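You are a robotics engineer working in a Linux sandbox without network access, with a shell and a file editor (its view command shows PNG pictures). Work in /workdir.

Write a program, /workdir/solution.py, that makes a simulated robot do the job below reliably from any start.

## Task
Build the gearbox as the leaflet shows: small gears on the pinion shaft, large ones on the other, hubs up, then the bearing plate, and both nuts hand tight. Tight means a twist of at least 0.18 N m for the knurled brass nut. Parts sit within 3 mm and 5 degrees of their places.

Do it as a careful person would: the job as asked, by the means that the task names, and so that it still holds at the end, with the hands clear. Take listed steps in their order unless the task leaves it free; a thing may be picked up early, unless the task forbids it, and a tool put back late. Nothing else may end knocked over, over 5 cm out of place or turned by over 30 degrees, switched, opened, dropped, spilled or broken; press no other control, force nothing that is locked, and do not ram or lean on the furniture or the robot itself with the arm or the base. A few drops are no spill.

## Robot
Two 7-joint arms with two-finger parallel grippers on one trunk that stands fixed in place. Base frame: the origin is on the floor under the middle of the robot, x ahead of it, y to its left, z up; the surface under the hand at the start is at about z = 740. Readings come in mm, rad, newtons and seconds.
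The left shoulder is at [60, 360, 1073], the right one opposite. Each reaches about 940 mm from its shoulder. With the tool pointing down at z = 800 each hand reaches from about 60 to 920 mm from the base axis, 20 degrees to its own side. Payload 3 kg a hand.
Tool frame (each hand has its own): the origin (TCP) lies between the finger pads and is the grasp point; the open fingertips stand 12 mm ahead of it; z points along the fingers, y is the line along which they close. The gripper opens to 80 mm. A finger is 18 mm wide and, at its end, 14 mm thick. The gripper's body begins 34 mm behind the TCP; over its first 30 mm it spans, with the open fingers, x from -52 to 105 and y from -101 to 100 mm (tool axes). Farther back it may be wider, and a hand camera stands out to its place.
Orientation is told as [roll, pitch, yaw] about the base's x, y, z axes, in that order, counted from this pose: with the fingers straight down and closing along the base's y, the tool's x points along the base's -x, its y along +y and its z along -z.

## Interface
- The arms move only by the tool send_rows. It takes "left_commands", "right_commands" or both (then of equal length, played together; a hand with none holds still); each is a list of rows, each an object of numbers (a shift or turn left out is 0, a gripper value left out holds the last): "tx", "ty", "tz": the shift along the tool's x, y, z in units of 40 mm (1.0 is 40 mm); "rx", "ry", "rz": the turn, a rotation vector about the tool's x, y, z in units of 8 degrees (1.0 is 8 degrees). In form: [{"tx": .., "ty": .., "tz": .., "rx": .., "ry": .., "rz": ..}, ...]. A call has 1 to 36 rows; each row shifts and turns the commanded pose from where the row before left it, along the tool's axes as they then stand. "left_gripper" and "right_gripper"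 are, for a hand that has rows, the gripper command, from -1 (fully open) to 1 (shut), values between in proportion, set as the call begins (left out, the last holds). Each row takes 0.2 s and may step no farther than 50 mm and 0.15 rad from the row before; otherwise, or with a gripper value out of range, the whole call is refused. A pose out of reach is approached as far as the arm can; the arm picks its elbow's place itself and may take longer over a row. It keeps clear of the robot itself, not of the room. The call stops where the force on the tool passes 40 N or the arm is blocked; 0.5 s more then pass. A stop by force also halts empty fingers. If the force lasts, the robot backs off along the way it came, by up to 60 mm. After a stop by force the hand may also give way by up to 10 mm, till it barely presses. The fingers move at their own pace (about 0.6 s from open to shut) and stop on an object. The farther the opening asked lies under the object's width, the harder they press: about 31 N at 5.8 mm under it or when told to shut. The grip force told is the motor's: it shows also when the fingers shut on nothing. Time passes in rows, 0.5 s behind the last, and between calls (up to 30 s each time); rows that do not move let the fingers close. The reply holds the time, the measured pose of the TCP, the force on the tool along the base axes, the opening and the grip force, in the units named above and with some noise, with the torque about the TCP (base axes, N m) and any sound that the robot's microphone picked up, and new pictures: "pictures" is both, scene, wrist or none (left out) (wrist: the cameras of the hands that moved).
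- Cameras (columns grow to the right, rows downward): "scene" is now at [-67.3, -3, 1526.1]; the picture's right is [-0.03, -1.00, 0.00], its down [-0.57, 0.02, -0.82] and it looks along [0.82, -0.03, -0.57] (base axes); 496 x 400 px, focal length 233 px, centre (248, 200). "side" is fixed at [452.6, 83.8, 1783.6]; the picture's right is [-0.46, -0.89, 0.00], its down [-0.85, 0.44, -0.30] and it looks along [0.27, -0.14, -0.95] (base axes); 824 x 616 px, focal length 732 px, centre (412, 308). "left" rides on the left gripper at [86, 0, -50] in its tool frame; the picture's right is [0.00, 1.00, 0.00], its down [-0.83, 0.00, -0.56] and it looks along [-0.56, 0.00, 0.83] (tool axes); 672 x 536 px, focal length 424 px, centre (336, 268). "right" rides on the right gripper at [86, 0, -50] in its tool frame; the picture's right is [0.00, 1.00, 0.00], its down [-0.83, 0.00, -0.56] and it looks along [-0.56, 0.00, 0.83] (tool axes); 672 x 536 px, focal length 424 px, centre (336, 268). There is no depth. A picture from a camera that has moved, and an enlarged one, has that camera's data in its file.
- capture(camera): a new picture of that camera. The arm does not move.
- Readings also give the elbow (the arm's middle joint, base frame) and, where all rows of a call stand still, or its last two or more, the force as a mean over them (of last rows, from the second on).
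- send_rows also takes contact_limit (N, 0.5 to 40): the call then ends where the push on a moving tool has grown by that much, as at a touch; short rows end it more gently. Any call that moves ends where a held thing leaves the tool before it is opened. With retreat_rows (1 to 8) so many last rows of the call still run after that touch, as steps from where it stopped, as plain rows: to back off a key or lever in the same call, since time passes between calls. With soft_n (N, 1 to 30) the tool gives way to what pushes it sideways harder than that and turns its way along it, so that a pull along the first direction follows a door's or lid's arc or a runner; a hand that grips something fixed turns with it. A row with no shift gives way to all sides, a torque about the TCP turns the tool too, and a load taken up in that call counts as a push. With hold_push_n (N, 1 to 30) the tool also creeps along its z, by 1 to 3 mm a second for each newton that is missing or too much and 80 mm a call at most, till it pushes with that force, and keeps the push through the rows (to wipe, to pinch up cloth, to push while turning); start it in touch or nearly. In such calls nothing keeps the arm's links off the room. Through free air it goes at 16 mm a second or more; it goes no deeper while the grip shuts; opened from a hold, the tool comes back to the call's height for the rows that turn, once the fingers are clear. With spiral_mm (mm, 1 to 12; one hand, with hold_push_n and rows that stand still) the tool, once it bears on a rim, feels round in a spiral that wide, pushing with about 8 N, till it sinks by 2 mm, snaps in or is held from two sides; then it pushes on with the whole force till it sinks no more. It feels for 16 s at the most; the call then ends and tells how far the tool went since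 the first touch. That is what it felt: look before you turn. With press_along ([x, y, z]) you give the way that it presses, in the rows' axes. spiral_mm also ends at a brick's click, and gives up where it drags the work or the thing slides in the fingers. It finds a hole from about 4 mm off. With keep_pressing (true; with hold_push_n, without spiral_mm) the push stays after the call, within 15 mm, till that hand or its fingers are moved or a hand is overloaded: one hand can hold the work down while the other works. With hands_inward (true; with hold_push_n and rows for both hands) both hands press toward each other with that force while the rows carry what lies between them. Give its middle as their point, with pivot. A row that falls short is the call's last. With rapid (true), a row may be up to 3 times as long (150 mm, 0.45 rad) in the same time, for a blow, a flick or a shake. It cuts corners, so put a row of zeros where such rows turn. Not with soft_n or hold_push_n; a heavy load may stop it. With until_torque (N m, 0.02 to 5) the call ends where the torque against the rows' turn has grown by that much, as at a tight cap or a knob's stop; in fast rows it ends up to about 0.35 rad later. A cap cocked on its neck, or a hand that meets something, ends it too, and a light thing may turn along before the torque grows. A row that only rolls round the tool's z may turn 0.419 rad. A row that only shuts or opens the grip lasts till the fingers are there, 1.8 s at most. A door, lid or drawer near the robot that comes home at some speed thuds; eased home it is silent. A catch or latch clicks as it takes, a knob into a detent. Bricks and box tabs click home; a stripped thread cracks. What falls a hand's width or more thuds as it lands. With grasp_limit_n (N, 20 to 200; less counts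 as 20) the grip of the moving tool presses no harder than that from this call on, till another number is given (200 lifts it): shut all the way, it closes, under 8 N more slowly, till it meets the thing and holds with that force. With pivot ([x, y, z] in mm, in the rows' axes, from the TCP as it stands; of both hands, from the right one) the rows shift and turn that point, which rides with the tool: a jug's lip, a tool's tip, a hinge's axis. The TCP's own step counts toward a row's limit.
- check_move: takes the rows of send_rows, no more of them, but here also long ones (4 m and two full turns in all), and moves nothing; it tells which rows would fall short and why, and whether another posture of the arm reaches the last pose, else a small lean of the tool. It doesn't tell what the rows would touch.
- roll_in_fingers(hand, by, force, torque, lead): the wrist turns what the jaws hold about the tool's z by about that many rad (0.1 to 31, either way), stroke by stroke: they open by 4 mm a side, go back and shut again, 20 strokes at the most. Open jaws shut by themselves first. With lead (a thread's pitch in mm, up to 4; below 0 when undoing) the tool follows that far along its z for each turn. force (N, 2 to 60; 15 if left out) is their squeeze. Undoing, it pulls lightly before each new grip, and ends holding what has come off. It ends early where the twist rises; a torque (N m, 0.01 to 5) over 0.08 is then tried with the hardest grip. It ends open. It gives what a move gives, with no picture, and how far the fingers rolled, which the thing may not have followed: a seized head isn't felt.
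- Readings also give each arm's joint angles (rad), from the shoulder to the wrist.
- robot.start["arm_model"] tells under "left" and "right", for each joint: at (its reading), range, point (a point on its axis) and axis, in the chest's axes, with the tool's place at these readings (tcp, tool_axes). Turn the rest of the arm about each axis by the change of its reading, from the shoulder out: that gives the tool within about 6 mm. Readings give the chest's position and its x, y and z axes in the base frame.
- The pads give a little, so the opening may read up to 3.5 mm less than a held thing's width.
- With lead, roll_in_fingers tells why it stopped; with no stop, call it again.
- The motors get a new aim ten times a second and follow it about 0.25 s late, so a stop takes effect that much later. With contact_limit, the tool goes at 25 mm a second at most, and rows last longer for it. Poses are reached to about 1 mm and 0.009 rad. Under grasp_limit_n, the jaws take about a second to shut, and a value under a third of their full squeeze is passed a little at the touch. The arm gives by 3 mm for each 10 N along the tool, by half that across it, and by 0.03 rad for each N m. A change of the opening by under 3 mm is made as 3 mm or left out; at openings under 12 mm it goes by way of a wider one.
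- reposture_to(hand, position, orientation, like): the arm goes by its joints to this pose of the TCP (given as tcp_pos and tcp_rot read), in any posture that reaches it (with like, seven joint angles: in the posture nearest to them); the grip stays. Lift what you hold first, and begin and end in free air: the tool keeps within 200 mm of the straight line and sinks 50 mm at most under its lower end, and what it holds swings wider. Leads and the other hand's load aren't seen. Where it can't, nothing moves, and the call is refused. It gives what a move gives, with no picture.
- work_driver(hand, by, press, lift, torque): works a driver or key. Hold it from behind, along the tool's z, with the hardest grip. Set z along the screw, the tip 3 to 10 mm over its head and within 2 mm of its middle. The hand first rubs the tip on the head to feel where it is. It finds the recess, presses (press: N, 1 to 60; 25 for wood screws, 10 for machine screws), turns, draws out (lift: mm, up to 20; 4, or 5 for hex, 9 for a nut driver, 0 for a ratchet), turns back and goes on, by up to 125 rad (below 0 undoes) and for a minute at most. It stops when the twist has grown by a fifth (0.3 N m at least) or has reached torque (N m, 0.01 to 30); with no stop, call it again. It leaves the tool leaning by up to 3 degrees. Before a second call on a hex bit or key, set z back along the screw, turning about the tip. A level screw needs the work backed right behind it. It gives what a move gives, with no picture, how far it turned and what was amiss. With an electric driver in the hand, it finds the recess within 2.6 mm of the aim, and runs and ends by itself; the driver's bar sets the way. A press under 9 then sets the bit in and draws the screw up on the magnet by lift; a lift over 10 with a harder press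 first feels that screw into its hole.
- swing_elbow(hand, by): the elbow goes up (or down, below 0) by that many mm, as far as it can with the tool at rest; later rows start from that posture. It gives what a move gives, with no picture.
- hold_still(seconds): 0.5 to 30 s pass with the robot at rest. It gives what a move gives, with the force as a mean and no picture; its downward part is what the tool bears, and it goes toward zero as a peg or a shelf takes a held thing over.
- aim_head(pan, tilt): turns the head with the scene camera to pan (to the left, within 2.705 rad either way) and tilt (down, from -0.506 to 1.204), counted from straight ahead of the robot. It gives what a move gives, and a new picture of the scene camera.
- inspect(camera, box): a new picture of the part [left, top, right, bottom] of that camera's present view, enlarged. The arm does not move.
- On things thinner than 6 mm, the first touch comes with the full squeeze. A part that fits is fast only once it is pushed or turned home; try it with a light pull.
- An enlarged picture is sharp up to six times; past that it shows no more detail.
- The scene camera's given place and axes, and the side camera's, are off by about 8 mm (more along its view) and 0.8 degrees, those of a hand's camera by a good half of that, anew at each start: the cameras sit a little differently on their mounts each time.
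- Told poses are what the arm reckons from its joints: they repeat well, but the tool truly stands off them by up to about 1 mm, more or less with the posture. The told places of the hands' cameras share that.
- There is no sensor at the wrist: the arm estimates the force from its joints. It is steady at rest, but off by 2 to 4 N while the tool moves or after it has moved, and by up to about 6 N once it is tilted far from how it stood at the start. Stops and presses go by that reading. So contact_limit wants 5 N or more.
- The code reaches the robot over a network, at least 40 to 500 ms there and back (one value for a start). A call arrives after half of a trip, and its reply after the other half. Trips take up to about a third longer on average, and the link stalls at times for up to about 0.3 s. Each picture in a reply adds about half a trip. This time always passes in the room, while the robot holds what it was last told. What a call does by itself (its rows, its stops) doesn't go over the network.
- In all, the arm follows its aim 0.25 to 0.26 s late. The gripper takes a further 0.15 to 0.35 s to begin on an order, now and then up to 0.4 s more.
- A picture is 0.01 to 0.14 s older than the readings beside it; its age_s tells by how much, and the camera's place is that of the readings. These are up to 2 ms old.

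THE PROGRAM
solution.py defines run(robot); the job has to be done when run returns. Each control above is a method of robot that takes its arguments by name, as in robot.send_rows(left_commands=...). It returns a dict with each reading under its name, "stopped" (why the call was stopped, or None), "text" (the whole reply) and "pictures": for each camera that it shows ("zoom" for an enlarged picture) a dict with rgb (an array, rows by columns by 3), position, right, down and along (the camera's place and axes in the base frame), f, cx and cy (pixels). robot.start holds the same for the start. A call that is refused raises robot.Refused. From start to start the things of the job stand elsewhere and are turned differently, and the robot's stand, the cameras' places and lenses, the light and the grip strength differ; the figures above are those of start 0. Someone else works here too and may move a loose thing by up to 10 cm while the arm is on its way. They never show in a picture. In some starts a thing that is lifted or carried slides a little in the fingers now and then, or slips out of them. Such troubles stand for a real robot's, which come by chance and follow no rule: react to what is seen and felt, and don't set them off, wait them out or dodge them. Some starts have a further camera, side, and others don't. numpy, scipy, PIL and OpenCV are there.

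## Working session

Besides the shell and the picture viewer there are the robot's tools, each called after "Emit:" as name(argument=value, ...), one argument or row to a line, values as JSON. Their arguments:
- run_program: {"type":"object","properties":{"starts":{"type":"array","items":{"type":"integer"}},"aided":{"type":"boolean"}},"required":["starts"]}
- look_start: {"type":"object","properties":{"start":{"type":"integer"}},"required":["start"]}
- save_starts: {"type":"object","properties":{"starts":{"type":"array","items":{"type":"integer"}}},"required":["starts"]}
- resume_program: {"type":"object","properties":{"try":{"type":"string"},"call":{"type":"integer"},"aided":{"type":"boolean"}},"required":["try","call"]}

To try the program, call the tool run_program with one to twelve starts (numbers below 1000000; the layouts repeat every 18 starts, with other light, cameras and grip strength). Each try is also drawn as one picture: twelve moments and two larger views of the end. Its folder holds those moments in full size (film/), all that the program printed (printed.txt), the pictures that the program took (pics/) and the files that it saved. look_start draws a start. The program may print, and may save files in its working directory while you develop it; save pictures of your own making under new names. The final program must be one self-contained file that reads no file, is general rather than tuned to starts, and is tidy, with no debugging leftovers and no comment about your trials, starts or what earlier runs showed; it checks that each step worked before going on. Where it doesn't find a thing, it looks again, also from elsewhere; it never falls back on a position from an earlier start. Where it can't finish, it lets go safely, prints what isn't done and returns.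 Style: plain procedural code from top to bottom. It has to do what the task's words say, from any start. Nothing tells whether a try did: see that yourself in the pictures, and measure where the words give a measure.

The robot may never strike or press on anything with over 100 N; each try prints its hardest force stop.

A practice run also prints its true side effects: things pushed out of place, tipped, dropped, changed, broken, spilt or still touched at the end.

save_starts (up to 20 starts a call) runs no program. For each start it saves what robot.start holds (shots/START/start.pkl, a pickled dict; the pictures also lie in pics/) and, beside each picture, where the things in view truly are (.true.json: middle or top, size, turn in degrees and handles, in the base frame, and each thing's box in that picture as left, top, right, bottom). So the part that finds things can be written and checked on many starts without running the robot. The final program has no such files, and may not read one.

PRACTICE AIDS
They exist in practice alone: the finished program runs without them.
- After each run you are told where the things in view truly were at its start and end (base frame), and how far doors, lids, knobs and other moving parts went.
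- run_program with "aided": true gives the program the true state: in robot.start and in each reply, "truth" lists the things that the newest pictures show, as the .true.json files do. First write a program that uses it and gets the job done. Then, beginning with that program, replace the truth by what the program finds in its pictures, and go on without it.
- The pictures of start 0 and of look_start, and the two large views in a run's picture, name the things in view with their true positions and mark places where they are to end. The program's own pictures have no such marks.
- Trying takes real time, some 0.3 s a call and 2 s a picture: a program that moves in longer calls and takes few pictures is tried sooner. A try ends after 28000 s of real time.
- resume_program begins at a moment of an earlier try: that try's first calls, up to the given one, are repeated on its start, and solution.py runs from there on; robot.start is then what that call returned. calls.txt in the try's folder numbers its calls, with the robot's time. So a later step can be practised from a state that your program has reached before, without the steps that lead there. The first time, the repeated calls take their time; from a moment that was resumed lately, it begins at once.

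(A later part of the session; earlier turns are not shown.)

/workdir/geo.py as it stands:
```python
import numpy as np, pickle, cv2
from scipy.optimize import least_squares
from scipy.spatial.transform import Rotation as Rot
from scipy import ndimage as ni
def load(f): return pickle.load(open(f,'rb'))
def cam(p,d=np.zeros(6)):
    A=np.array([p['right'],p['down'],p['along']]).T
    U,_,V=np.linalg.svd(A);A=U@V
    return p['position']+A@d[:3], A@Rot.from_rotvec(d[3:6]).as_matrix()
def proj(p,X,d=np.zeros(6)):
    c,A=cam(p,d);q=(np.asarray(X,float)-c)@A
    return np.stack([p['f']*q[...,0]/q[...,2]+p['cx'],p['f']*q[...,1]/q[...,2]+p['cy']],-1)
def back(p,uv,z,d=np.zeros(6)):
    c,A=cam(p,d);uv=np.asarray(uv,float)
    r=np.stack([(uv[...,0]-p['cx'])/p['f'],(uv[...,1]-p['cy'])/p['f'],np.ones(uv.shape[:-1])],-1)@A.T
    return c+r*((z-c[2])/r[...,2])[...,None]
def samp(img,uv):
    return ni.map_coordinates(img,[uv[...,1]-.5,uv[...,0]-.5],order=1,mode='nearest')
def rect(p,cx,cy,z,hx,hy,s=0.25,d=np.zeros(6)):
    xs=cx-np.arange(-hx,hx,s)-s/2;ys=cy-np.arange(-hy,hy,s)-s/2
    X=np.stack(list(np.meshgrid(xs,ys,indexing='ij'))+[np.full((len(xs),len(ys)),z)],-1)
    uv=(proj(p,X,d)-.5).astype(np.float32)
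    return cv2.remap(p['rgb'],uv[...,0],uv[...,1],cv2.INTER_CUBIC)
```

Emit:
run_program(
  starts=[1,2,3,4,5,6,7,13],
  aided=true,
)

```text
start 1: the program ran to its end; ended at 147 s after 79 calls; force stops 0; side effects: none; picture: runs/011_start1/film.png
truly, at the start (base frame, mm): pinion shaft middle [887.0, -235.0, 804.0], turned -87.0 degrees; splined shaft middle [890.0, -305.0, 809.0], turned -87.0 degrees; large red marked gear middle [609.0, -213.0, 749.0], turned -58.0 degrees; large yellow marked gear middle [698.0, 169.0, 749.0], turned -106.0 degrees; small yellow marked gear middle [629.0, -318.0, 749.0], turned 63.0 degrees; large green marked gear middle [780.0, -245.0, 749.0], turned -171.0 degrees; small green marked gear middle [581.0, 186.0, 749.0], turned 140.0 degrees; large blue marked gear middle [786.0, -346.0, 749.0], turned -142.0 degrees; small blue marked gear middle [714.0, 327.0, 749.0], turned 152.0 degrees; bearing plate middle [644.0, -37.0, 746.0], turned -98.0 degrees; knurled brass nut middle [580.0, -33.0, 747.0], turned 10.0 degrees; knurled brass nut middle [773.0, 150.0, 747.0], turned 13.0 degrees; shaft block middle [888.0, -270.0, 752.0], turned -87.0 degrees
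truly, at the end (base frame, mm): pinion shaft middle [887.0, -235.0, 804.0], turned -87.0 degrees; splined shaft middle [890.0, -305.0, 809.0], turned -87.0 degrees; large red marked gear middle [609.0, -213.0, 749.0], turned -58.0 degrees; large yellow marked gear middle [698.0, 169.0, 749.0], turned -106.0 degrees; small yellow marked gear middle [629.0, -318.0, 749.0], turned 63.0 degrees; large green marked gear middle [780.0, -245.0, 749.0], turned -171.0 degrees; small green marked gear middle [581.0, 186.0, 749.0], turned 140.0 degrees; large blue marked gear middle [786.0, -346.0, 749.0], turned -142.0 degrees; small blue marked gear middle [714.0, 327.0, 749.0], turned 152.0 degrees; bearing plate middle [644.0, -37.0, 746.0], turned -98.0 degrees; knurled brass nut middle [580.0, -33.0, 747.0], turned 10.0 degrees; knurled brass nut middle [773.0, 150.0, 747.0], turned 13.0 degrees
 t 78.5
go r [705 -70 925] [ 0.  -0.4  0. ] -> [704.6, -69.7, 925.8] [0.005, -0.4, -0.005] [-3.0, -1.7, -0.9] 80.0  t 81.8
go r [745 -70 925] [ 0.   0.  -1.2] -> [745.4, -70.7, 925.2] [-0.003, -0.003, -1.204] [-1.6, -0.4, -0.2] 80.0  t 86.2
go r [745 -70 925] [0 0 0] -> [745.5, -69.7, 925.4] [0.002, 0.0, 0.004] [-0.5, -1.3, 0.4] 80.0  t 90.8
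go r [745 -70 925] [0.  0.  1.2] -> [744.8, -70.3, 924.7] [-0.003, 0.002, 1.2] [-0.6, -1.1, 0.1] 80.0  t 95.2
go r [ 650 -150  950] [0 0 0] -> [650.0, -150.4, 950.1] [0.001, 0.0, -0.003] [-0.9, -2.3, 0.2] 80.0  t 99.5
go r [ 609. -213.  930.] [0 0 0] -> [608.8, -213.4, 929.8] [0.002, 0.002, 0.0] [-1.7, -1.3, -0.5] 44.0  t 101.3
go r [ 609. -213.  830.] [0 0 0] -> [609.7, -213.0, 830.3] [0.0, 0.002, 0.0] [-1.7, 0.3, 1.9] 44.0  t 103.0
go r [ 609. -213.  765.] [0 0 0] -> [609.4, -212.9, 765.0] [0.002, 0.002, 0.0] [-0.7, -1.3, 0.8] 44.0  t 105.8
go r [ 609. -213.  930.] [0 0 0] -> [608.8, -213.3, 929.5] [0.0, -0.002, 0.0] [0.3, -0.9, 1.0] 44.0  t 109.0
go r [ 629. -318.  930.] [0 0 0] -> [629.1, -317.2, 929.9] [0.0, -0.002, 0.002] [-1.5, 0.0, -1.8] 44.0  t 111.3
go r [ 629. -318.  830.] [0 0 0] -> [629.5, -318.2, 830.4] [0.0, -0.002, 0.002] [-0.2, -1.5, 1.1] 44.0  t 113.6
go r [ 629. -318.  765.] [0 0 0] -> [629.1, -318.7, 766.2] [0.0, -0.002, 0.002] [-1.3, -2.4, -0.3] 44.0  t 116.3
go r [ 629. -318.  930.] [0 0 0] -> [629.7, -317.8, 929.6] [0.0, 0.0, 0.002] [-1.4, 0.9, -0.7] 44.0  t 120.2
go r [ 770. -346.  930.] [0 0 0] -> [770.2, -345.3, 929.3] [0.0, -0.002, 0.002] [-2.9, -0.5, 1.5] 44.0  t 122.7
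go r [ 770. -346.  830.] [0 0 0] -> [769.8, -346.4, 829.7] [0.0, 0.003, 0.002] [0.0, -1.8, 1.4] 44.0  t 124.4
go r [644. -37. 930.] [0.   0.   1.43] -> [644.4, -37.7, 929.5] [0.004, 0.0, 1.429] [-2.4, -3.3, 0.9] 44.0  t 129.0
go r [644. -37. 900.] [0.   0.   1.43] -> [644.1, -36.5, 900.0] [0.004, 0.002, 1.431] [-0.9, -2.2, 1.1] 44.0  t 130.4
go r [ 828.5 -270.   940. ] [ 0.  -0.3  0. ] -> [828.7, -270.1, 939.8] [0.002, -0.295, 0.0] [-2.6, -0.9, 0.1] 44.0  t 135.3
go r [ 877. -235.  905.] [ 0.   -0.35  0.  ] -> [877.0, -234.3, 904.8] [-0.002, -0.351, -0.003] [-3.2, -0.3, 1.5] 44.0  t 138.1
go r [ 880. -305.  905.] [ 0.   -0.35  0.  ] -> [880.2, -304.3, 905.4] [0.002, -0.353, -0.004] [-1.5, 0.0, 0.6] 44.0  t 140.9
go r [ 700 -300  950] [0 0 0] -> [700.3, -300.2, 950.3] [0.003, 0.0, 0.002] [-0.6, -1.8, 2.1] 44.0  t 144.4
go r [ 520 -380 1000] [0 0 0] -> [520.0, -380.0, 1000.3] [-0.003, 0.0, 0.002] [-0.9, -1.1, 0.4] 44.0  t 146.6

start 2: the program ran to its end; ended at 150 s after 88 calls; force stops 1, the hardest at 40 N; side effects: none; picture: runs/011_start2/film.png
truly, at the start (base frame, mm): pinion shaft middle [844.0, -264.0, 804.0], turned -73.0 degrees; splined shaft middle [864.0, -330.0, 809.0], turned -73.0 degrees; large red marked gear middle [605.0, -259.0, 749.0], turned -48.0 degrees; large yellow marked gear middle [711.0, 165.0, 749.0], turned -76.0 degrees; small yellow marked gear middle [577.0, -361.0, 749.0], turned 85.0 degrees; large green marked gear middle [719.0, -245.0, 749.0], turned -136.0 degrees; small green marked gear middle [610.0, 206.0, 749.0], turned 101.0 degrees; large blue marked gear middle [725.0, -373.0, 749.0], turned 167.0 degrees; small blue marked gear middle [750.0, 320.0, 749.0], turned 140.0 degrees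; bearing plate middle [625.0, -40.0, 746.0], turned -94.0 degrees; knurled brass nut middle [663.0, 96.0, 747.0], turned 0.0 degrees; knurled brass nut middle [757.0, 246.0, 747.0], turned -9.0 degrees; shaft block middle [854.0, -297.0, 752.0], turned -73.0 degrees
truly, at the end (base frame, mm): pinion shaft middle [844.0, -264.0, 804.0], turned -73.0 degrees; splined shaft middle [864.0, -330.0, 809.0], turned -73.0 degrees; large red marked gear middle [605.0, -259.0, 749.0], turned -48.0 degrees; large yellow marked gear middle [711.0, 165.0, 749.0], turned -76.0 degrees; small yellow marked gear middle [577.0, -361.0, 749.0], turned 85.0 degrees; large green marked gear middle [719.0, -245.0, 749.0], turned -136.0 degrees; small green marked gear middle [610.0, 206.0, 749.0], turned 101.0 degrees; large blue marked gear middle [725.0, -373.0, 749.0], turned 167.0 degrees; small blue marked gear middle [750.0, 320.0, 749.0], turned 140.0 degrees; bearing plate middle [625.0, -40.0, 746.0], turned -94.0 degrees; knurled brass nut middle [663.0, 96.0, 747.0], turned 0.0 degrees; knurled brass nut middle [757.0, 246.0, 747.0], turned -9.0 degrees; shaft block middle [854.0, -297.0, 752.0], turned -73.0 degrees
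04] [0.9, -0.4, -0.4] 80.0  t 94.5
go r [ 650 -150  950] [0 0 0] -> [649.8, -149.5, 949.5] [0.0, -0.002, -0.007] [-0.3, 0.1, 0.6] 80.0  t 98.7
go r [ 605. -259.  930.] [0 0 0] -> [604.9, -258.3, 930.2] [0.004, 0.004, 0.0] [1.1, -0.3, 0.0] 44.1  t 100.2
go r [ 605. -259.  830.] [0 0 0] -> [605.4, -258.9, 829.7] [0.0, 0.002, 0.0] [1.1, -0.6, 1.2] 44.1  t 101.9
go r [ 605. -259.  765.] [0 0 0] -> [605.5, -259.0, 764.6] [0.0, 0.002, 0.0] [-1.1, -1.3, 1.2] 44.1  t 104.5
go r [ 605. -259.  930.] [0 0 0] -> [605.2, -258.8, 929.6] [0.0, 0.0, 0.0] [0.9, 0.5, -0.3] 44.1  t 107.5
go r [ 577. -361.  930.] [0 0 0] -> [577.2, -360.9, 929.6] [0.002, 0.0, 0.002] [0.6, 0.8, 0.7] 44.1  t 109.0
go r [ 577. -361.  830.] [0 0 0] -> [577.0, -361.6, 829.5] [0.0, 0.002, 0.0] [-0.9, -1.0, 0.3] 44.1  t 110.7
go r [ 577. -361.  765.] [0 0 0] -> [577.5, -360.9, 765.1] [0.0, 0.002, 0.0] [-1.0, 0.5, 1.0] 44.1  t 113.3
go r [ 577. -361.  930.] [0 0 0] -> [576.9, -361.3, 929.3] [0.0, 0.0, 0.0] [1.0, 0.0, -0.8] 44.1  t 116.3
go r [ 725. -373.  930.] [0 0 0] -> [725.3, -373.3, 930.2] [0.002, 0.003, 0.0] [-1.0, -0.9, 1.2] 44.1  t 117.9
go r [ 725. -373.  830.] [0 0 0] -> [725.3, -373.0, 830.0] [0.002, 0.002, 0.0] [0.7, -1.5, -0.3] 44.1  t 119.6
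go r [ 725. -373.  765.] [0 0 0] -> [724.8, -373.2, 765.4] [0.002, 0.002, 0.0] [-0.7, 0.0, -0.1] 44.1  t 122.4
go r [ 725. -373.  930.] [0 0 0] -> [725.0, -372.9, 929.8] [0.0, 0.0, 0.0] [-0.5, -0.1, -0.4] 44.1  t 125.3
go r [625. -40. 930.] [0.  0.  1.5] -> [625.3, -40.3, 930.1] [0.003, -0.002, 1.508] [0.0, 0.1, 0.9] 44.1  t 128.6
go r [625. -40. 830.] [0.  0.  1.5] -> [625.0, -40.4, 829.7] [-0.002, -0.002, 1.505] [-1.3, 0.2, 1.1] 44.1  t 130.1
go r [625. -40. 765.] [0.  0.  1.5] -> [625.3, -39.8, 765.1] [-0.002, -0.002, 1.505] [-0.6, 1.1, 1.1] 44.1  t 132.7
go r [625. -40. 930.] [0.  0.  1.5] -> [624.6, -39.9, 929.4] [0.0, -0.002, 1.496] [-0.3, -2.2, 0.3] 44.1  t 135.6
go r [ 794. -297.  940.] [ 0.  -0.3  0. ] -> [794.0, -296.8, 941.3] [0.0, -0.297, 0.0] [-1.7, 0.6, -1.3] 44.1  t 138.9
go r [ 834. -264.  905.] [ 0.   -0.35  0.  ] -> [834.0, -263.6, 904.8] [0.0, -0.349, 0.0] [-1.2, -1.5, 0.4] 44.1  t 141.9
go r [ 854. -330.  905.] [ 0.   -0.35  0.  ] -> [854.3, -329.1, 905.4] [0.002, -0.349, 0.0] [0.2, -0.5, -0.4] 44.1  t 144.4
go r [ 700 -300  950] [0 0 0] -> [700.1, -299.8, 950.6] [-0.005, -0.005, -0.002] [-0.9, -0.3, -0.5] 44.1  t 147.5
go r [ 520 -380 1000] [0 0 0] -> [519.4, -379.2, 999.7] [-0.002, 0.004, -0.002] [0.2, -0.9, -0.6] 44.1  t 149.6

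start 3: the program ran to its end; ended at 117 s after 88 calls; force stops 1, the hardest at 40 N; side effects: none; picture: runs/011_start3/film.png
truly, at the start (base frame, mm): pinion shaft middle [848.0, -287.0, 804.0], turned -105.0 degrees; splined shaft middle [830.0, -354.0, 809.0], turned -105.0 degrees; large red marked gear middle [617.0, -287.0, 749.0], turned -60.0 degrees; large yellow marked gear middle [728.0, 180.0, 749.0], turned -128.0 degrees; small yellow marked gear middle [622.0, -428.0, 749.0], turned 104.0 degrees; large green marked gear middle [728.0, -263.0, 749.0], turned -121.0 degrees; small green marked gear middle [594.0, 200.0, 749.0], turned 121.0 degrees; large blue marked gear middle [698.0, -392.0, 749.0], turned 177.0 degrees; small blue marked gear middle [624.0, 312.0, 749.0], turned 120.0 degrees; bearing plate middle [589.0, -43.0, 746.0], turned -80.0 degrees; knurled brass nut middle [625.0, 102.0, 747.0], turned -19.0 degrees; knurled brass nut middle [706.0, 267.0, 747.0], turned 18.0 degrees
truly, at the end (base frame, mm): pinion shaft middle [848.0, -287.0, 804.0], turned -105.0 degrees; splined shaft middle [830.0, -354.0, 809.0], turned -105.0 degrees; large red marked gear middle [617.0, -287.0, 749.0], turned -60.0 degrees; large yellow marked gear middle [728.0, 180.0, 749.0], turned -128.0 degrees; small yellow marked gear middle [622.0, -428.0, 749.0], turned 104.0 degrees; large green marked gear middle [728.0, -263.0, 749.0], turned -121.0 degrees; small green marked gear middle [594.0, 200.0, 749.0], turned 121.0 degrees; large blue marked gear middle [698.0, -392.0, 749.0], turned 177.0 degrees; small blue marked gear middle [624.0, 312.0, 749.0], turned 120.0 degrees; bearing plate middle [589.0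, -43.0, 746.0], turned -80.0 degrees; knurled brass nut middle [625.0, 102.0, 747.0], turned -19.0 degrees; knurled brass nut middle [706.0, 267.0, 747.0], turned 18.0 degrees; shaft block middle [839.0, -320.0, 752.0], turned -105.0 degrees
.9  t 71.6
go r [ 650 -150  950] [0 0 0] -> [650.3, -150.1, 950.3] [0.002, -0.002, 0.005] [-0.1, -0.2, 0.8] 79.9  t 75.0
go r [ 617. -287.  930.] [0 0 0] -> [617.2, -286.1, 931.0] [0.004, -0.001, 0.0] [-1.0, 1.6, 0.2] 43.9  t 76.3
go r [ 617. -287.  830.] [0 0 0] -> [617.1, -287.6, 830.5] [0.0, 0.004, 0.0] [-0.4, 0.9, 1.8] 43.9  t 77.5
go r [ 617. -287.  765.] [0 0 0] -> [617.0, -287.0, 765.4] [-0.002, 0.004, 0.0] [-1.0, 0.7, 3.3] 43.9  t 79.2
go r [ 617. -287.  930.] [0 0 0] -> [617.1, -286.8, 929.6] [0.0, 0.002, 0.002] [-2.0, -1.0, 1.2] 43.9  t 81.4
go r [ 622. -428.  930.] [0 0 0] -> [622.0, -427.6, 930.4] [0.002, 0.004, 0.002] [-0.6, 1.6, 2.0] 43.9  t 82.8
go r [ 622. -428.  830.] [0 0 0] -> [622.2, -428.4, 830.4] [-0.002, 0.004, 0.0] [-1.3, 0.2, 3.3] 43.9  t 84.0
go r [ 622. -428.  765.] [0 0 0] -> [622.1, -428.7, 765.5] [-0.002, 0.0, 0.0] [-1.7, 0.8, 1.2] 43.9  t 85.7
go r [ 622. -428.  930.] [0 0 0] -> [621.5, -428.4, 930.5] [-0.002, -0.002, 0.0] [-0.9, -0.3, 1.0] 43.9  t 87.9
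go r [ 698. -392.  930.] [0 0 0] -> [698.4, -392.1, 929.7] [-0.002, 0.004, 0.0] [-1.5, 0.9, 0.8] 43.9  t 88.8
go r [ 698. -392.  830.] [0 0 0] -> [699.0, -392.1, 830.7] [-0.002, 0.0, 0.0] [-1.6, 0.3, 0.4] 43.9  t 90.0
go r [ 698. -392.  765.] [0 0 0] -> [698.7, -391.9, 765.5] [-0.002, 0.0, 0.0] [-0.6, 0.9, 0.5] 43.9  t 92.0
go r [ 698. -392.  930.] [0 0 0] -> [697.5, -392.2, 930.2] [-0.002, 0.0, 0.0] [-1.7, 1.4, 0.9] 43.9  t 94.2
go r [589. -43. 930.] [0.   0.   1.75] -> [589.7, -42.5, 930.9] [-0.002, -0.005, 1.747] [-0.6, 0.7, 1.2] 43.9  t 97.6
go r [589. -43. 830.] [0.   0.   1.75] -> [589.3, -43.2, 830.7] [-0.002, -0.003, 1.745] [-1.4, 1.5, 2.2] 43.9  t 98.8
go r [589. -43. 765.] [0.   0.   1.75] -> [589.4, -42.9, 766.0] [-0.002, -0.003, 1.745] [-0.4, 1.7, 2.6] 43.9  t 100.6
go r [589. -43. 930.] [0.   0.   1.75] -> [589.0, -43.8, 930.0] [-0.004, -0.003, 1.745] [-0.8, 0.2, 1.0] 43.9  t 102.7
go r [ 779.  -320.5  940. ] [ 0.  -0.3  0. ] -> [778.9, -319.5, 940.6] [0.0, -0.299, 0.001] [-1.4, 0.9, 0.4] 43.9  t 106.1
go r [ 838. -287.  905.] [ 0.   -0.35  0.  ] -> [838.0, -287.7, 906.4] [-0.007, -0.349, -0.002] [-1.2, 0.9, 0.8] 43.9  t 108.6
go r [ 820. -354.  905.] [ 0.   -0.35  0.  ] -> [819.7, -354.6, 905.2] [0.0, -0.351, 0.0] [-1.5, 0.5, 0.7] 43.9  t 111.9
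go r [ 700 -300  950] [0 0 0] -> [699.8, -299.7, 950.4] [-0.005, -0.005, -0.002] [-1.5, 2.3, 2.8] 43.9  t 114.2
go r [ 520 -380 1000] [0 0 0] -> [520.2, -380.8, 1000.4] [0.003, 0.0, -0.002] [-0.9, -0.6, 2.3] 43.9  t 116.5

start 4: the program ran to its end; ended at 112 s after 82 calls; force stops 0; side effects: none; picture: runs/011_start4/film.png
truly, at the start (base frame, mm): pinion shaft middle [869.0, -232.0, 804.0], turned -117.0 degrees; splined shaft middle [837.0, -294.0, 809.0], turned -117.0 degrees; large red marked gear middle [604.0, -246.0, 749.0], turned -57.0 degrees; large yellow marked gear middle [716.0, 205.0, 749.0], turned -122.0 degrees; small yellow marked gear middle [723.0, -315.0, 749.0], turned 101.0 degrees; large green marked gear middle [732.0, -218.0, 749.0], turned -138.0 degrees; small green marked gear middle [574.0, 162.0, 749.0], turned 131.0 degrees; large blue marked gear middle [788.0, -403.0, 749.0], turned 175.0 degrees; small blue marked gear middle [574.0, 254.0, 749.0], turned 152.0 degrees; bearing plate middle [630.0, -28.0, 746.0], turned -104.0 degrees; knurled brass nut middle [680.0, 125.0, 747.0], turned 6.0 degrees; knurled brass nut middle [792.0, 191.0, 747.0], turned -1.0 degrees; shaft block middle [853.0, -263.0, 752.0], turned -117.0 degrees
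truly, at the end (base frame, mm): pinion shaft middle [869.0, -232.0, 804.0], turned -117.0 degrees; splined shaft middle [837.0, -294.0, 809.0], turned -117.0 degrees; large red marked gear middle [604.0, -246.0, 749.0], turned -57.0 degrees; large yellow marked gear middle [716.0, 205.0, 749.0], turned -122.0 degrees; small yellow marked gear middle [723.0, -315.0, 749.0], turned 101.0 degrees; large green marked gear middle [732.0, -218.0, 749.0], turned -138.0 degrees; small green marked gear middle [574.0, 162.0, 749.0], turned 131.0 degrees; large blue marked gear middle [788.0, -403.0, 749.0], turned 175.0 degrees; small blue marked gear middle [574.0, 254.0, 749.0], turned 152.0 degrees; bearing plate middle [630.0, -28.0, 746.0], turned -104.0 degrees; knurled brass nut middle [680.0, 125.0, 747.0], turned 6.0 degrees; knurled brass nut middle [792.0, 191.0, 747.0], turned -1.0 degrees; shaft block middle [853.0, -263.0, 752.0], turned -117.0 degrees
745 -70 925] [0 0 0] -> [744.9, -69.8, 924.9] [-0.004, -0.002, 0.0] [3.0, 1.2, -1.2] 79.9  t 69.0
go r [745 -70 925] [0.  0.  1.2] -> [744.7, -70.6, 925.4] [-0.002, -0.003, 1.202] [-0.3, 1.8, -0.7] 79.9  t 72.4
go r [ 650 -150  950] [0 0 0] -> [650.1, -150.0, 950.4] [0.004, -0.002, -0.007] [0.0, 2.3, -2.3] 79.9  t 75.8
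go r [ 604. -246.  930.] [0 0 0] -> [604.1, -246.2, 929.8] [0.0, 0.0, 0.004] [0.5, 0.9, -0.1] 43.9  t 77.0
go r [ 604. -246.  830.] [0 0 0] -> [604.6, -245.6, 830.0] [-0.003, 0.003, 0.004] [0.9, 1.4, -1.9] 43.9  t 78.3
go r [ 604. -246.  765.] [0 0 0] -> [604.4, -245.6, 765.1] [-0.003, 0.003, 0.004] [-0.6, 1.0, -1.4] 43.9  t 80.2
go r [ 604. -246.  930.] [0 0 0] -> [603.9, -246.4, 929.9] [-0.002, 0.001, 0.002] [0.8, 1.3, -1.8] 43.9  t 82.3
go r [ 723. -315.  930.] [0 0 0] -> [723.0, -315.8, 930.3] [-0.001, 0.004, -0.004] [0.7, 1.7, -0.4] 43.9  t 83.7
go r [ 723. -315.  830.] [0 0 0] -> [723.3, -314.3, 831.1] [-0.003, 0.002, -0.005] [1.6, 1.6, 0.0] 43.9  t 84.9
go r [ 723. -315.  765.] [0 0 0] -> [723.3, -315.2, 765.9] [0.005, -0.002, -0.005] [-0.1, -0.4, -1.0] 43.9  t 86.7
go r [ 723. -315.  930.] [0 0 0] -> [722.3, -314.9, 930.4] [0.005, -0.002, -0.005] [1.2, 2.1, -1.7] 43.9  t 89.1
go r [ 770. -403.  930.] [0 0 0] -> [769.8, -403.0, 929.8] [0.0, 0.0, 0.005] [1.5, 3.9, -1.0] 43.9  t 90.3
go r [ 770. -403.  830.] [0 0 0] -> [770.8, -403.1, 831.1] [-0.004, -0.002, 0.003] [1.1, 0.8, -0.9] 43.9  t 91.5
go r [630. -28. 930.] [0.   0.   1.33] -> [630.6, -27.7, 930.6] [-0.002, -0.004, 1.328] [1.8, 1.5, -4.3] 43.9  t 95.1
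go r [630. -28. 830.] [0.   0.   1.33] -> [629.2, -28.4, 829.5] [0.002, -0.004, 1.325] [1.5, 2.3, -1.2] 43.9  t 96.2
go r [630. -28. 765.] [0.   0.   1.33] -> [630.1, -27.9, 765.2] [0.0, -0.004, 1.325] [0.5, -0.3, -0.2] 43.9  t 98.0
go r [630. -28. 930.] [0.   0.   1.33] -> [630.4, -27.7, 930.7] [0.002, 0.001, 1.326] [0.4, -1.5, -2.2] 43.9  t 100.3
go r [ 793. -263.  940.] [ 0.  -0.3  0. ] -> [793.0, -262.4, 940.8] [0.0, -0.304, 0.0] [-0.4, -0.2, -0.4] 43.9  t 103.1
go r [ 859. -232.  905.] [ 0.   -0.35  0.  ] -> [858.7, -232.7, 905.5] [0.0, -0.349, -0.004] [-0.4, -0.5, -3.0] 43.9  t 105.6
go r [ 827. -294.  905.] [ 0.   -0.35  0.  ] -> [826.4, -293.6, 904.7] [0.002, -0.351, -0.003] [1.4, 0.8, -2.4] 43.9  t 107.4
go r [ 700 -300  950] [0 0 0] -> [700.7, -299.8, 950.0] [-0.002, -0.005, 0.004] [1.7, -0.1, -2.8] 43.9  t 110.2
go r [ 520 -380 1000] [0 0 0] -> [520.2, -380.5, 1000.2] [0.0, -0.003, 0.004] [0.5, 1.0, -1.5] 43.9  t 111.9

start 5: the program ran to its end; ended at 127 s after 88 calls; force stops 0; side effects: none; picture: runs/011_start5/film.png
truly, at the start (base frame, mm): pinion shaft middle [866.0, -289.0, 804.0], turned -95.0 degrees; splined shaft middle [860.0, -359.0, 809.0], turned -95.0 degrees; large red marked gear middle [617.0, -220.0, 749.0], turned -68.0 degrees; large yellow marked gear middle [709.0, 176.0, 749.0], turned -86.0 degrees; small yellow marked gear middle [658.0, -422.0, 749.0], turned 111.0 degrees; large green marked gear middle [728.0, -232.0, 749.0], turned -144.0 degrees; small green marked gear middle [621.0, 168.0, 749.0], turned 122.0 degrees; large blue marked gear middle [739.0, -384.0, 749.0], turned 164.0 degrees; small blue marked gear middle [572.0, 252.0, 749.0], turned 155.0 degrees; bearing plate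 middle [588.0, -26.0, 746.0], turned -92.0 degrees; knurled brass nut middle [652.0, 51.0, 747.0], turned 15.0 degrees; knurled brass nut middle [731.0, 281.0, 747.0], turned 0.0 degrees
truly, at the end (base frame, mm): pinion shaft middle [866.0, -289.0, 804.0], turned -95.0 degrees; splined shaft middle [860.0, -359.0, 809.0], turned -95.0 degrees; large red marked gear middle [612.0, -235.0, 749.0], turned -68.0 degrees; large yellow marked gear middle [709.0, 176.0, 749.0], turned -86.0 degrees; small yellow marked gear middle [658.0, -422.0, 749.0], turned 111.0 degrees; large green marked gear middle [728.0, -232.0, 749.0], turned -144.0 degrees; small green marked gear middle [621.0, 168.0, 749.0], turned 122.0 degrees; large blue marked gear middle [739.0, -384.0, 749.0], turned 164.0 degrees; small blue marked gear middle [572.0, 252.0, 749.0], turned 155.0 degrees; bearing plate middle [588.0, -26.0, 746.0], turned -92.0 degrees; knurled brass nut middle [652.0, 51.0, 747.0], turned 15.0 degrees; knurled brass nut middle [731.0, 281.0, 747.0], turned 0.0 degrees; shaft block middle [863.0, -324.0, 752.0], turned -95.0 degrees
003, 1.201] [-0.5, 0.3, 1.4] 80.1  t 76.9
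go r [ 650 -150  950] [0 0 0] -> [650.7, -149.5, 949.9] [0.0, 0.0, 0.002] [0.2, -0.2, 0.7] 80.1  t 80.5
go r [ 617. -220.  930.] [0 0 0] -> [616.4, -219.4, 930.4] [0.003, -0.002, 0.002] [0.1, -0.6, 1.0] 43.9  t 81.6
go r [ 617. -220.  830.] [0 0 0] -> [617.1, -220.2, 830.0] [0.0, 0.003, 0.0] [-0.4, -0.8, 0.4] 43.9  t 83.0
go r [ 617. -220.  765.] [0 0 0] -> [619.0, -221.3, 770.4] [-0.005, 0.0, -0.002] [2.0, -1.9, 11.8] 44.2  t 85.0
go r [ 617. -220.  930.] [0 0 0] -> [616.4, -220.3, 928.5] [0.0, 0.001, 0.0] [0.3, -0.8, 1.4] 43.9  t 87.5
go r [ 658. -422.  930.] [0 0 0] -> [657.6, -422.1, 928.8] [0.002, 0.003, 0.002] [-0.9, 1.0, 1.8] 43.9  t 89.1
go r [ 658. -422.  830.] [0 0 0] -> [657.7, -422.2, 830.2] [0.0, 0.003, 0.0] [-0.4, -1.2, 1.5] 43.9  t 90.4
go r [ 658. -422.  765.] [0 0 0] -> [657.9, -422.7, 764.7] [0.0, 0.003, 0.0] [0.0, -0.3, 2.2] 43.9  t 92.4
go r [ 658. -422.  930.] [0 0 0] -> [657.3, -421.8, 929.6] [0.0, 0.001, 0.0] [0.6, -0.6, 0.8] 43.9  t 94.8
go r [ 739. -384.  930.] [0 0 0] -> [738.8, -383.9, 930.2] [0.0, 0.0, 0.0] [0.4, -1.4, 0.7] 43.9  t 96.7
go r [ 739. -384.  830.] [0 0 0] -> [739.2, -384.2, 830.5] [0.0, 0.0, 0.0] [-0.2, -0.9, 1.0] 43.9  t 98.7
go r [ 739. -384.  765.] [0 0 0] -> [739.2, -384.7, 765.0] [0.0, 0.0, 0.0] [0.0, -0.2, 1.9] 43.9  t 100.7
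go r [ 739. -384.  930.] [0 0 0] -> [738.9, -383.6, 928.8] [0.0, 0.0, 0.0] [-0.4, -0.4, 0.8] 43.9  t 103.9
go r [588. -26. 930.] [0.   0.   1.54] -> [588.1, -26.4, 929.0] [-0.004, 0.003, 1.534] [0.2, -1.6, 1.4] 43.9  t 107.7
go r [588. -26. 830.] [0.   0.   1.54] -> [588.2, -26.2, 829.8] [0.002, 0.002, 1.536] [-0.8, -0.7, 1.9] 43.9  t 109.0
go r [588. -26. 765.] [0.   0.   1.54] -> [588.5, -26.4, 764.1] [0.002, 0.002, 1.534] [1.4, -1.7, 1.4] 43.9  t 111.1
go r [588. -26. 930.] [0.   0.   1.54] -> [587.9, -25.4, 930.1] [0.002, 0.002, 1.534] [0.2, -0.8, 1.1] 43.9  t 114.3
go r [ 803. -324.  940.] [ 0.  -0.3  0. ] -> [803.1, -324.1, 939.5] [0.007, -0.302, -0.002] [0.1, -0.3, 1.4] 43.9  t 117.6
go r [ 856. -289.  905.] [ 0.   -0.35  0.  ] -> [856.1, -288.6, 904.9] [0.0, -0.347, 0.001] [-0.6, -0.6, 1.0] 43.9  t 119.6
go r [ 850. -359.  905.] [ 0.   -0.35  0.  ] -> [850.3, -357.9, 904.5] [0.0, -0.351, 0.002] [0.1, 0.6, 1.1] 43.9  t 122.5
go r [ 700 -300  950] [0 0 0] -> [699.9, -300.4, 949.4] [0.002, -0.002, 0.002] [0.7, -2.2, 1.3] 43.9  t 125.7
go r [ 520 -380 1000] [0 0 0] -> [520.0, -379.8, 1000.0] [0.005, -0.002, 0.0] [0.8, -1.6, 2.2] 43.9  t 127.3

start 6: the program ran to its end; ended at 114 s after 82 calls; force stops 0; side effects: none; picture: runs/011_start6/film.png
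truly, at the start (base frame, mm): pinion shaft middle [848.0, -262.0, 804.0], turned -88.0 degrees; splined shaft middle [851.0, -332.0, 809.0], turned -88.0 degrees; large red marked gear middle [610.0, -239.0, 749.0], turned -86.0 degrees; large yellow marked gear middle [740.0, 202.0, 749.0], turned -95.0 degrees; small yellow marked gear middle [710.0, -437.0, 749.0], turned 88.0 degrees; large green marked gear middle [715.0, -208.0, 749.0], turned -137.0 degrees; small green marked gear middle [653.0, 92.0, 749.0], turned 99.0 degrees; large blue marked gear middle [729.0, -348.0, 749.0], turned -137.0 degrees; small blue marked gear middle [592.0, 286.0, 749.0], turned 168.0 degrees; bearing plate middle [581.0, -60.0, 746.0], turned -74.0 degrees; knurled brass nut middle [672.0, 162.0, 747.0], turned 16.0 degrees; knurled brass nut middle [842.0, 118.0, 747.0], turned 8.0 degrees; shaft block middle [849.0, -297.0, 752.0], turned -88.0 degrees
truly, at the end (base frame, mm): pinion shaft middle [848.0, -262.0, 804.0], turned -88.0 degrees; splined shaft middle [851.0, -332.0, 809.0], turned -88.0 degrees; large red marked gear middle [610.0, -239.0, 749.0], turned -86.0 degrees; large yellow marked gear middle [740.0, 202.0, 749.0], turned -95.0 degrees; small yellow marked gear middle [710.0, -437.0, 749.0], turned 88.0 degrees; large green marked gear middle [715.0, -208.0, 749.0], turned -137.0 degrees; small green marked gear middle [653.0, 92.0, 749.0], turned 99.0 degrees; large blue marked gear middle [729.0, -348.0, 749.0], turned -137.0 degrees; small blue marked gear middle [592.0, 286.0, 749.0], turned 168.0 degrees; bearing plate middle [581.0, -60.0, 746.0], turned -74.0 degrees; knurled brass nut middle [672.0, 162.0, 747.0], turned 16.0 degrees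; knurled brass nut middle [842.0, 118.0, 747.0], turned 8.0 degrees; shaft block middle [849.0, -297.0, 752.0], turned -88.0 degrees
.4] 80.0  t 70.0
go r [ 650 -150  950] [0 0 0] -> [649.8, -150.5, 949.6] [-0.001, 0.0, -0.003] [-0.3, 1.9, 0.1] 80.0  t 73.5
go r [ 610. -239.  930.] [0 0 0] -> [610.0, -238.6, 929.9] [0.0, -0.002, -0.002] [1.1, 3.2, 1.9] 44.0  t 74.7
go r [ 610. -239.  830.] [0 0 0] -> [610.3, -238.6, 830.1] [-0.001, 0.0, -0.003] [-0.4, 3.3, -1.5] 44.0  t 75.9
go r [ 610. -239.  765.] [0 0 0] -> [610.0, -238.6, 765.3] [-0.002, 0.002, 0.005] [0.4, 1.9, -0.5] 44.0  t 77.8
go r [ 610. -239.  930.] [0 0 0] -> [610.0, -239.5, 929.7] [-0.002, 0.0, 0.005] [1.4, 2.8, -0.1] 44.0  t 80.1
go r [ 710. -437.  930.] [0 0 0] -> [710.2, -437.7, 929.6] [0.005, 0.0, 0.0] [0.4, 2.5, -1.0] 44.0  t 81.8
go r [ 710. -437.  830.] [0 0 0] -> [710.6, -436.3, 830.3] [0.005, -0.002, 0.0] [0.8, 3.3, 0.7] 44.0  t 83.0
go r [ 710. -437.  765.] [0 0 0] -> [710.3, -436.9, 765.3] [0.005, -0.002, 0.0] [2.8, 4.7, -0.7] 44.0  t 84.9
go r [ 710. -437.  930.] [0 0 0] -> [709.7, -436.8, 929.0] [-0.003, 0.0, 0.0] [0.0, 2.1, -1.1] 44.0  t 87.1
go r [ 729. -348.  930.] [0 0 0] -> [729.0, -347.7, 930.1] [-0.005, 0.002, -0.002] [0.7, 2.3, 0.2] 44.0  t 88.3
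go r [ 729. -348.  830.] [0 0 0] -> [729.7, -348.0, 830.5] [-0.003, 0.002, 0.0] [0.8, 3.7, -1.1] 44.0  t 89.5
go r [ 729. -348.  765.] [0 0 0] -> [728.8, -347.4, 766.0] [0.0, -0.002, 0.0] [1.5, 2.3, -1.3] 44.0  t 91.4
go r [ 729. -348.  930.] [0 0 0] -> [729.4, -347.8, 930.1] [0.003, -0.003, 0.0] [0.4, 2.2, -1.1] 44.0  t 93.7
go r [581. -60. 930.] [0.   0.   1.85] -> [580.5, -59.8, 930.4] [0.002, 0.004, 1.857] [2.1, 1.4, 0.8] 44.0  t 97.2
go r [581. -60. 830.] [0.   0.   1.85] -> [580.9, -60.2, 830.7] [0.002, 0.002, 1.853] [0.6, 4.9, -0.7] 44.0  t 98.4
go r [581. -60. 765.] [0.   0.   1.85] -> [580.1, -59.8, 764.8] [0.002, 0.0, 1.852] [0.2, 1.2, 0.6] 44.0  t 100.3
go r [581. -60. 930.] [0.   0.   1.85] -> [581.1, -60.5, 929.9] [0.002, 0.001, 1.852] [0.9, 0.8, -2.7] 44.0  t 102.6
go r [ 789.5 -297.   940. ] [ 0.  -0.3  0. ] -> [789.0, -298.2, 939.0] [0.0, -0.297, -0.009] [0.3, 2.7, 0.8] 44.0  t 106.2
go r [ 838. -262.  905.] [ 0.   -0.35  0.  ] -> [837.4, -262.4, 905.4] [0.003, -0.347, -0.007] [1.2, 2.8, 0.1] 44.0  t 108.0
go r [ 841. -332.  905.] [ 0.   -0.35  0.  ] -> [841.0, -332.5, 905.3] [0.005, -0.349, -0.007] [3.0, 3.5, -0.2] 44.0  t 110.0
go r [ 700 -300  950] [0 0 0] -> [699.7, -300.0, 950.2] [0.004, -0.002, -0.002] [1.6, 3.0, 0.4] 44.0  t 112.4
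go r [ 520 -380 1000] [0 0 0] -> [520.0, -381.1, 999.6] [0.005, -0.004, -0.002] [1.5, 2.3, -2.1] 44.0  t 114.0

start 7: the program ran to its end; ended at 135 s after 85 calls; force stops 0; side effects: none; picture: runs/011_start7/film.png
truly, at the start (base frame, mm): pinion shaft middle [844.0, -318.0, 804.0], turned -78.0 degrees; splined shaft middle [859.0, -386.0, 809.0], turned -78.0 degrees; large red marked gear middle [621.0, -278.0, 749.0], turned -81.0 degrees; large yellow marked gear middle [700.0, 175.0, 749.0], turned -91.0 degrees; small yellow marked gear middle [611.0, -364.0, 749.0], turned 130.0 degrees; large green marked gear middle [738.0, -245.0, 749.0], turned -118.0 degrees; small green marked gear middle [609.0, 217.0, 749.0], turned 101.0 degrees; large blue marked gear middle [736.0, -395.0, 749.0], turned -142.0 degrees; small blue marked gear middle [724.0, 280.0, 749.0], turned 141.0 degrees; bearing plate middle [615.0, -134.0, 746.0], turned -59.0 degrees; knurled brass nut middle [640.0, 29.0, 747.0], turned 19.0 degrees; knurled brass nut middle [794.0, 275.0, 747.0], turned -27.0 degrees
truly, at the end (base frame, mm): pinion shaft middle [844.0, -318.0, 804.0], turned -78.0 degrees; splined shaft middle [859.0, -386.0, 809.0], turned -78.0 degrees; large red marked gear middle [621.0, -278.0, 749.0], turned -81.0 degrees; large yellow marked gear middle [700.0, 175.0, 749.0], turned -91.0 degrees; small yellow marked gear middle [611.0, -364.0, 749.0], turned 130.0 degrees; large green marked gear middle [738.0, -245.0, 749.0], turned -118.0 degrees; small green marked gear middle [609.0, 217.0, 749.0], turned 101.0 degrees; large blue marked gear middle [736.0, -395.0, 749.0], turned -142.0 degrees; small blue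 marked gear middle [724.0, 280.0, 749.0], turned 141.0 degrees; bearing plate middle [615.0, -134.0, 746.0], turned -59.0 degrees; knurled brass nut middle [640.0, 29.0, 747.0], turned 19.0 degrees; knurled brass nut middle [794.0, 275.0, 747.0], turned -27.0 degrees; shaft block middle [851.0, -352.0, 752.0], turned -78.0 degrees
50  950] [0 0 0] -> [649.7, -150.0, 949.3] [0.005, -0.002, -0.001] [1.4, 1.7, 1.2] 80.0  t 84.9
go r [ 621. -278.  930.] [0 0 0] -> [621.1, -278.0, 930.6] [0.003, -0.003, 0.005] [-0.5, 1.0, 0.4] 44.0  t 86.3
go r [ 621. -278.  830.] [0 0 0] -> [621.4, -277.9, 830.2] [0.0, 0.0, 0.003] [0.4, 2.1, 1.4] 44.0  t 87.8
go r [ 621. -278.  765.] [0 0 0] -> [620.5, -277.7, 764.3] [0.0, 0.002, -0.003] [-1.3, 1.2, 1.5] 44.0  t 90.3
go r [ 621. -278.  930.] [0 0 0] -> [620.9, -278.4, 930.0] [0.0, 0.0, -0.003] [1.5, -0.3, -0.5] 44.0  t 93.1
go r [ 611. -364.  930.] [0 0 0] -> [610.6, -363.8, 930.2] [0.002, 0.0, -0.002] [0.2, 1.6, 1.0] 44.0  t 94.4
go r [ 611. -364.  830.] [0 0 0] -> [611.3, -363.3, 829.6] [0.0, 0.004, -0.003] [-0.9, -0.2, 0.9] 44.0  t 95.8
go r [ 611. -364.  765.] [0 0 0] -> [611.2, -363.8, 764.8] [0.0, 0.002, -0.002] [-0.4, 2.9, 2.2] 44.0  t 98.2
go r [ 611. -364.  930.] [0 0 0] -> [610.3, -363.3, 930.6] [0.0, 0.0, -0.003] [-0.5, 1.6, 0.5] 44.0  t 101.2
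go r [ 736. -395.  930.] [0 0 0] -> [736.0, -394.6, 929.3] [0.0, 0.005, -0.002] [1.9, 2.7, -1.4] 44.0  t 102.8
go r [ 736. -395.  830.] [0 0 0] -> [736.4, -394.6, 830.9] [0.0, -0.002, 0.005] [-1.0, 1.6, 1.7] 44.0  t 104.2
go r [ 736. -395.  765.] [0 0 0] -> [736.5, -395.3, 766.4] [0.0, 0.0, 0.005] [-0.2, 1.7, 2.2] 44.0  t 106.7
go r [ 736. -395.  930.] [0 0 0] -> [735.0, -394.8, 929.0] [-0.002, -0.005, -0.002] [0.2, 1.4, 1.5] 44.0  t 109.5
go r [ 615. -134.  930.] [0.   0.   2.11] -> [614.5, -134.1, 929.5] [-0.002, 0.002, 2.116] [-0.7, 1.7, 1.0] 44.0  t 113.7
go r [ 615. -134.  830.] [0.   0.   2.11] -> [614.4, -133.6, 829.8] [-0.004, -0.002, 2.113] [-1.1, 0.5, 1.5] 44.0  t 115.1
go r [ 615. -134.  765.] [0.   0.   2.11] -> [614.9, -134.8, 764.7] [-0.004, -0.002, 2.113] [0.6, 1.9, 1.9] 44.0  t 117.6
go r [ 615. -134.  930.] [0.   0.   2.11] -> [614.9, -133.4, 929.1] [0.005, 0.002, 2.112] [1.4, 2.0, -0.2] 44.0  t 120.4
go r [ 791.5 -352.   940. ] [ 0.  -0.3  0. ] -> [792.1, -351.5, 940.4] [0.0, -0.297, -0.007] [0.9, 3.3, -0.4] 44.0  t 124.7
go r [ 834. -318.  905.] [ 0.   -0.35  0.  ] -> [833.9, -318.0, 905.3] [-0.004, -0.349, -0.002] [-0.8, 4.1, 1.2] 44.0  t 127.2
go r [ 849. -386.  905.] [ 0.   -0.35  0.  ] -> [849.1, -385.3, 904.6] [-0.002, -0.349, -0.002] [-0.1, 2.1, 2.0] 44.0  t 129.7
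go r [ 700 -300  950] [0 0 0] -> [700.2, -300.2, 950.0] [-0.002, -0.002, 0.0] [0.9, 2.4, -0.2] 44.0  t 132.5
go r [ 520 -380 1000] [0 0 0] -> [520.0, -380.8, 1000.2] [0.002, -0.002, 0.0] [0.4, -0.2, 0.4] 44.0  t 134.3

start 13: the program ran to its end; ended at 132 s after 85 calls; force stops 0; side effects: none; picture: runs/011_start13/film.png
truly, at the start (base frame, mm): pinion shaft middle [853.0, -258.0, 804.0], turned -105.0 degrees; splined shaft middle [835.0, -326.0, 809.0], turned -105.0 degrees; large red marked gear middle [608.0, -251.0, 749.0], turned -76.0 degrees; large yellow marked gear middle [722.0, 210.0, 749.0], turned -132.0 degrees; small yellow marked gear middle [616.0, -358.0, 749.0], turned 68.0 degrees; large green marked gear middle [717.0, -218.0, 749.0], turned -154.0 degrees; small green marked gear middle [579.0, 201.0, 749.0], turned 121.0 degrees; large blue marked gear middle [703.0, -391.0, 749.0], turned -173.0 degrees; small blue marked gear middle [735.0, 332.0, 749.0], turned 128.0 degrees; bearing plate middle [630.0, -76.0, 746.0], turned -81.0 degrees; knurled brass nut middle [606.0, 131.0, 747.0], turned 20.0 degrees; knurled brass nut middle [829.0, 134.0, 747.0], turned 15.0 degrees
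truly, at the end (base frame, mm): pinion shaft middle [853.0, -258.0, 804.0], turned -105.0 degrees; splined shaft middle [835.0, -326.0, 809.0], turned -105.0 degrees; large red marked gear middle [608.0, -251.0, 749.0], turned -76.0 degrees; large yellow marked gear middle [722.0, 210.0, 749.0], turned -132.0 degrees; small yellow marked gear middle [616.0, -358.0, 749.0], turned 68.0 degrees; large green marked gear middle [717.0, -218.0, 749.0], turned -154.0 degrees; small green marked gear middle [579.0, 201.0, 749.0], turned 121.0 degrees; large blue marked gear middle [703.0, -391.0, 749.0], turned -173.0 degrees; small blue marked gear middle [653.0, 280.0, 749.0], turned 135.0 degrees; bearing plate middle [630.0, -76.0, 746.0], turned -81.0 degrees; knurled brass nut middle [606.0, 131.0, 747.0], turned 20.0 degrees; knurled brass nut middle [829.0, 134.0, 747.0], turned 15.0 degrees; shaft block middle [844.0, -292.0, 752.0], turned -105.0 degrees
0.6
go r [ 650 -150  950] [0 0 0] -> [649.6, -149.3, 950.4] [0.002, -0.004, -0.005] [0.4, -0.9, -2.1] 79.9  t 84.5
go r [ 608. -251.  930.] [0 0 0] -> [608.4, -251.0, 929.9] [0.001, -0.002, 0.002] [-0.5, 0.3, -3.2] 43.9  t 85.9
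go r [ 608. -251.  830.] [0 0 0] -> [607.7, -251.8, 830.7] [-0.002, 0.0, 0.0] [-0.3, -0.5, -2.3] 43.9  t 87.2
go r [ 608. -251.  765.] [0 0 0] -> [607.7, -251.2, 765.2] [-0.002, 0.0, 0.002] [-0.8, -2.9, -2.5] 43.9  t 89.5
go r [ 608. -251.  930.] [0 0 0] -> [608.4, -250.8, 929.2] [0.0, 0.002, 0.002] [1.6, 0.7, -2.1] 43.9  t 92.2
go r [ 616. -358.  930.] [0 0 0] -> [616.7, -358.5, 930.4] [0.002, 0.003, 0.003] [-2.3, -3.0, -2.4] 43.9  t 93.6
go r [ 616. -358.  830.] [0 0 0] -> [616.6, -358.3, 830.6] [0.0, 0.003, 0.002] [-1.7, -1.5, -1.9] 43.9  t 95.0
go r [ 616. -358.  765.] [0 0 0] -> [616.9, -358.1, 765.7] [0.0, 0.003, 0.002] [0.3, -1.2, -2.0] 43.9  t 97.3
go r [ 616. -358.  930.] [0 0 0] -> [615.7, -358.6, 929.0] [0.0, 0.0, 0.0] [-0.2, -1.7, -2.3] 43.9  t 100.0
go r [ 703. -391.  930.] [0 0 0] -> [703.2, -390.7, 930.6] [0.0, 0.002, 0.0] [-1.6, 0.0, -2.7] 43.9  t 101.4
go r [ 703. -391.  830.] [0 0 0] -> [703.4, -391.6, 830.3] [0.0, 0.0, 0.0] [-0.1, -1.5, -0.9] 43.9  t 102.7
go r [ 703. -391.  765.] [0 0 0] -> [703.6, -390.8, 765.4] [0.0, 0.0, 0.0] [-1.7, -0.9, -2.4] 43.9  t 105.0
go r [ 703. -391.  930.] [0 0 0] -> [702.6, -391.3, 929.1] [0.0, 0.0, 0.0] [-0.2, 0.5, -2.5] 43.9  t 107.7
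go r [630. -76. 930.] [0.   0.   1.73] -> [630.4, -75.5, 929.6] [-0.001, 0.0, 1.728] [-0.3, -1.3, -2.8] 43.9  t 111.5
go r [630. -76. 830.] [0.   0.   1.73] -> [630.3, -75.7, 830.2] [-0.001, 0.0, 1.728] [0.5, -1.1, -2.1] 43.9  t 112.9
go r [630. -76. 765.] [0.   0.   1.73] -> [630.6, -75.4, 765.3] [-0.001, 0.0, 1.726] [-1.0, 0.6, -1.6] 43.9  t 115.2
go r [630. -76. 930.] [0.   0.   1.73] -> [630.9, -76.0, 929.7] [-0.001, 0.0, 1.726] [-0.1, -1.3, -3.8] 43.9  t 117.9
go r [ 784. -292.  940.] [ 0.  -0.3  0. ] -> [783.8, -290.8, 939.8] [0.0, -0.3, 0.0] [-1.6, -1.0, -3.7] 43.9  t 121.5
go r [ 843. -258.  905.] [ 0.   -0.35  0.  ] -> [842.9, -258.5, 905.3] [-0.005, -0.344, 0.002] [0.7, -1.7, -2.2] 43.9  t 123.8
go r [ 825. -326.  905.] [ 0.   -0.35  0.  ] -> [825.8, -325.6, 904.8] [-0.003, -0.347, 0.002] [-0.8, 0.0, -2.6] 43.9  t 126.8
go r [ 700 -300  950] [0 0 0] -> [700.4, -299.6, 949.7] [0.003, -0.007, -0.002] [0.5, -0.6, -1.0] 43.9  t 130.2
go r [ 520 -380 1000] [0 0 0] -> [519.6, -380.2, 1000.5] [-0.002, -0.002, -0.002] [-0.6, 0.4, 0.3] 43.9  t 132.2
```

```bash
cd /workdir; ls runs; grep -l stopped runs/01*/printed.txt
```

```text
002_start1
003_start0
004_start0
005_start0
006_start0
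007_start0
008_start0
009_start0
010_start0
011_start1
011_start13
011_start2
011_start3
011_start4
011_start5
011_start6
011_start7
runs/010_start0/printed.txt
runs/011_start2/printed.txt
runs/011_start3/printed.txt
```

```bash
cd /workdir; grep -h -B1 stopped runs/011_start[23]/printed.txt | cut -c1-200; python3 - <<'E'
from geo import *
from PIL import Image
ims=[]
for s,n in [(1,'left_ov0'),(2,'left_ov0'),(3,'right_ov0'),(4,'right_ov1'),(5,'left_ov0'),(6,'right_ov0'),(7,'left_ov1'),(13,'right_ov0'),(5,'right_large_red_lo'),(2,'left_knurled_brass_nut_hi'),(3,'right_rack_spl'[6:]),(4,'rack0')]:
    ims.append(load(f'runs/011_start{s}/{n}.pkl')['rgb'][::-1,::-1])
W=np.vstack([np.hstack(ims[i*4:i*4+4]) for i in range(3)]);Image.fromarray(W).resize((2016,1206)).save('pics/a.png')
E
```

```text
go l [711. 165. 830.] [0 0 0] -> [711.2, 164.9, 830.6] [0.004, 0.0, 0.0] [2.0, -1.7, 0.6] 44.1  t 35.4
go l [711. 165. 765.] [0 0 0] -> [709.9, 166.9, 778.7] [0.006, 0.005, 0.0] [0.1, 1.8, 2.2] 43.9 stopped in row 2 (left hand): the force on the tool passed i t 38.2
--
go l [728. 180. 830.] [0 0 0] -> [727.6, 179.6, 829.6] [0.003, 0.002, 0.0] [1.2, -1.0, -0.6] 43.9  t 26.3
go l [728. 180. 765.] [0 0 0] -> [727.4, 182.3, 779.3] [0.002, 0.002, 0.0] [-0.8, 1.1, 3.6] 43.9 stopped in row 2 (left hand): the force on the tool passed i t 28.2
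```

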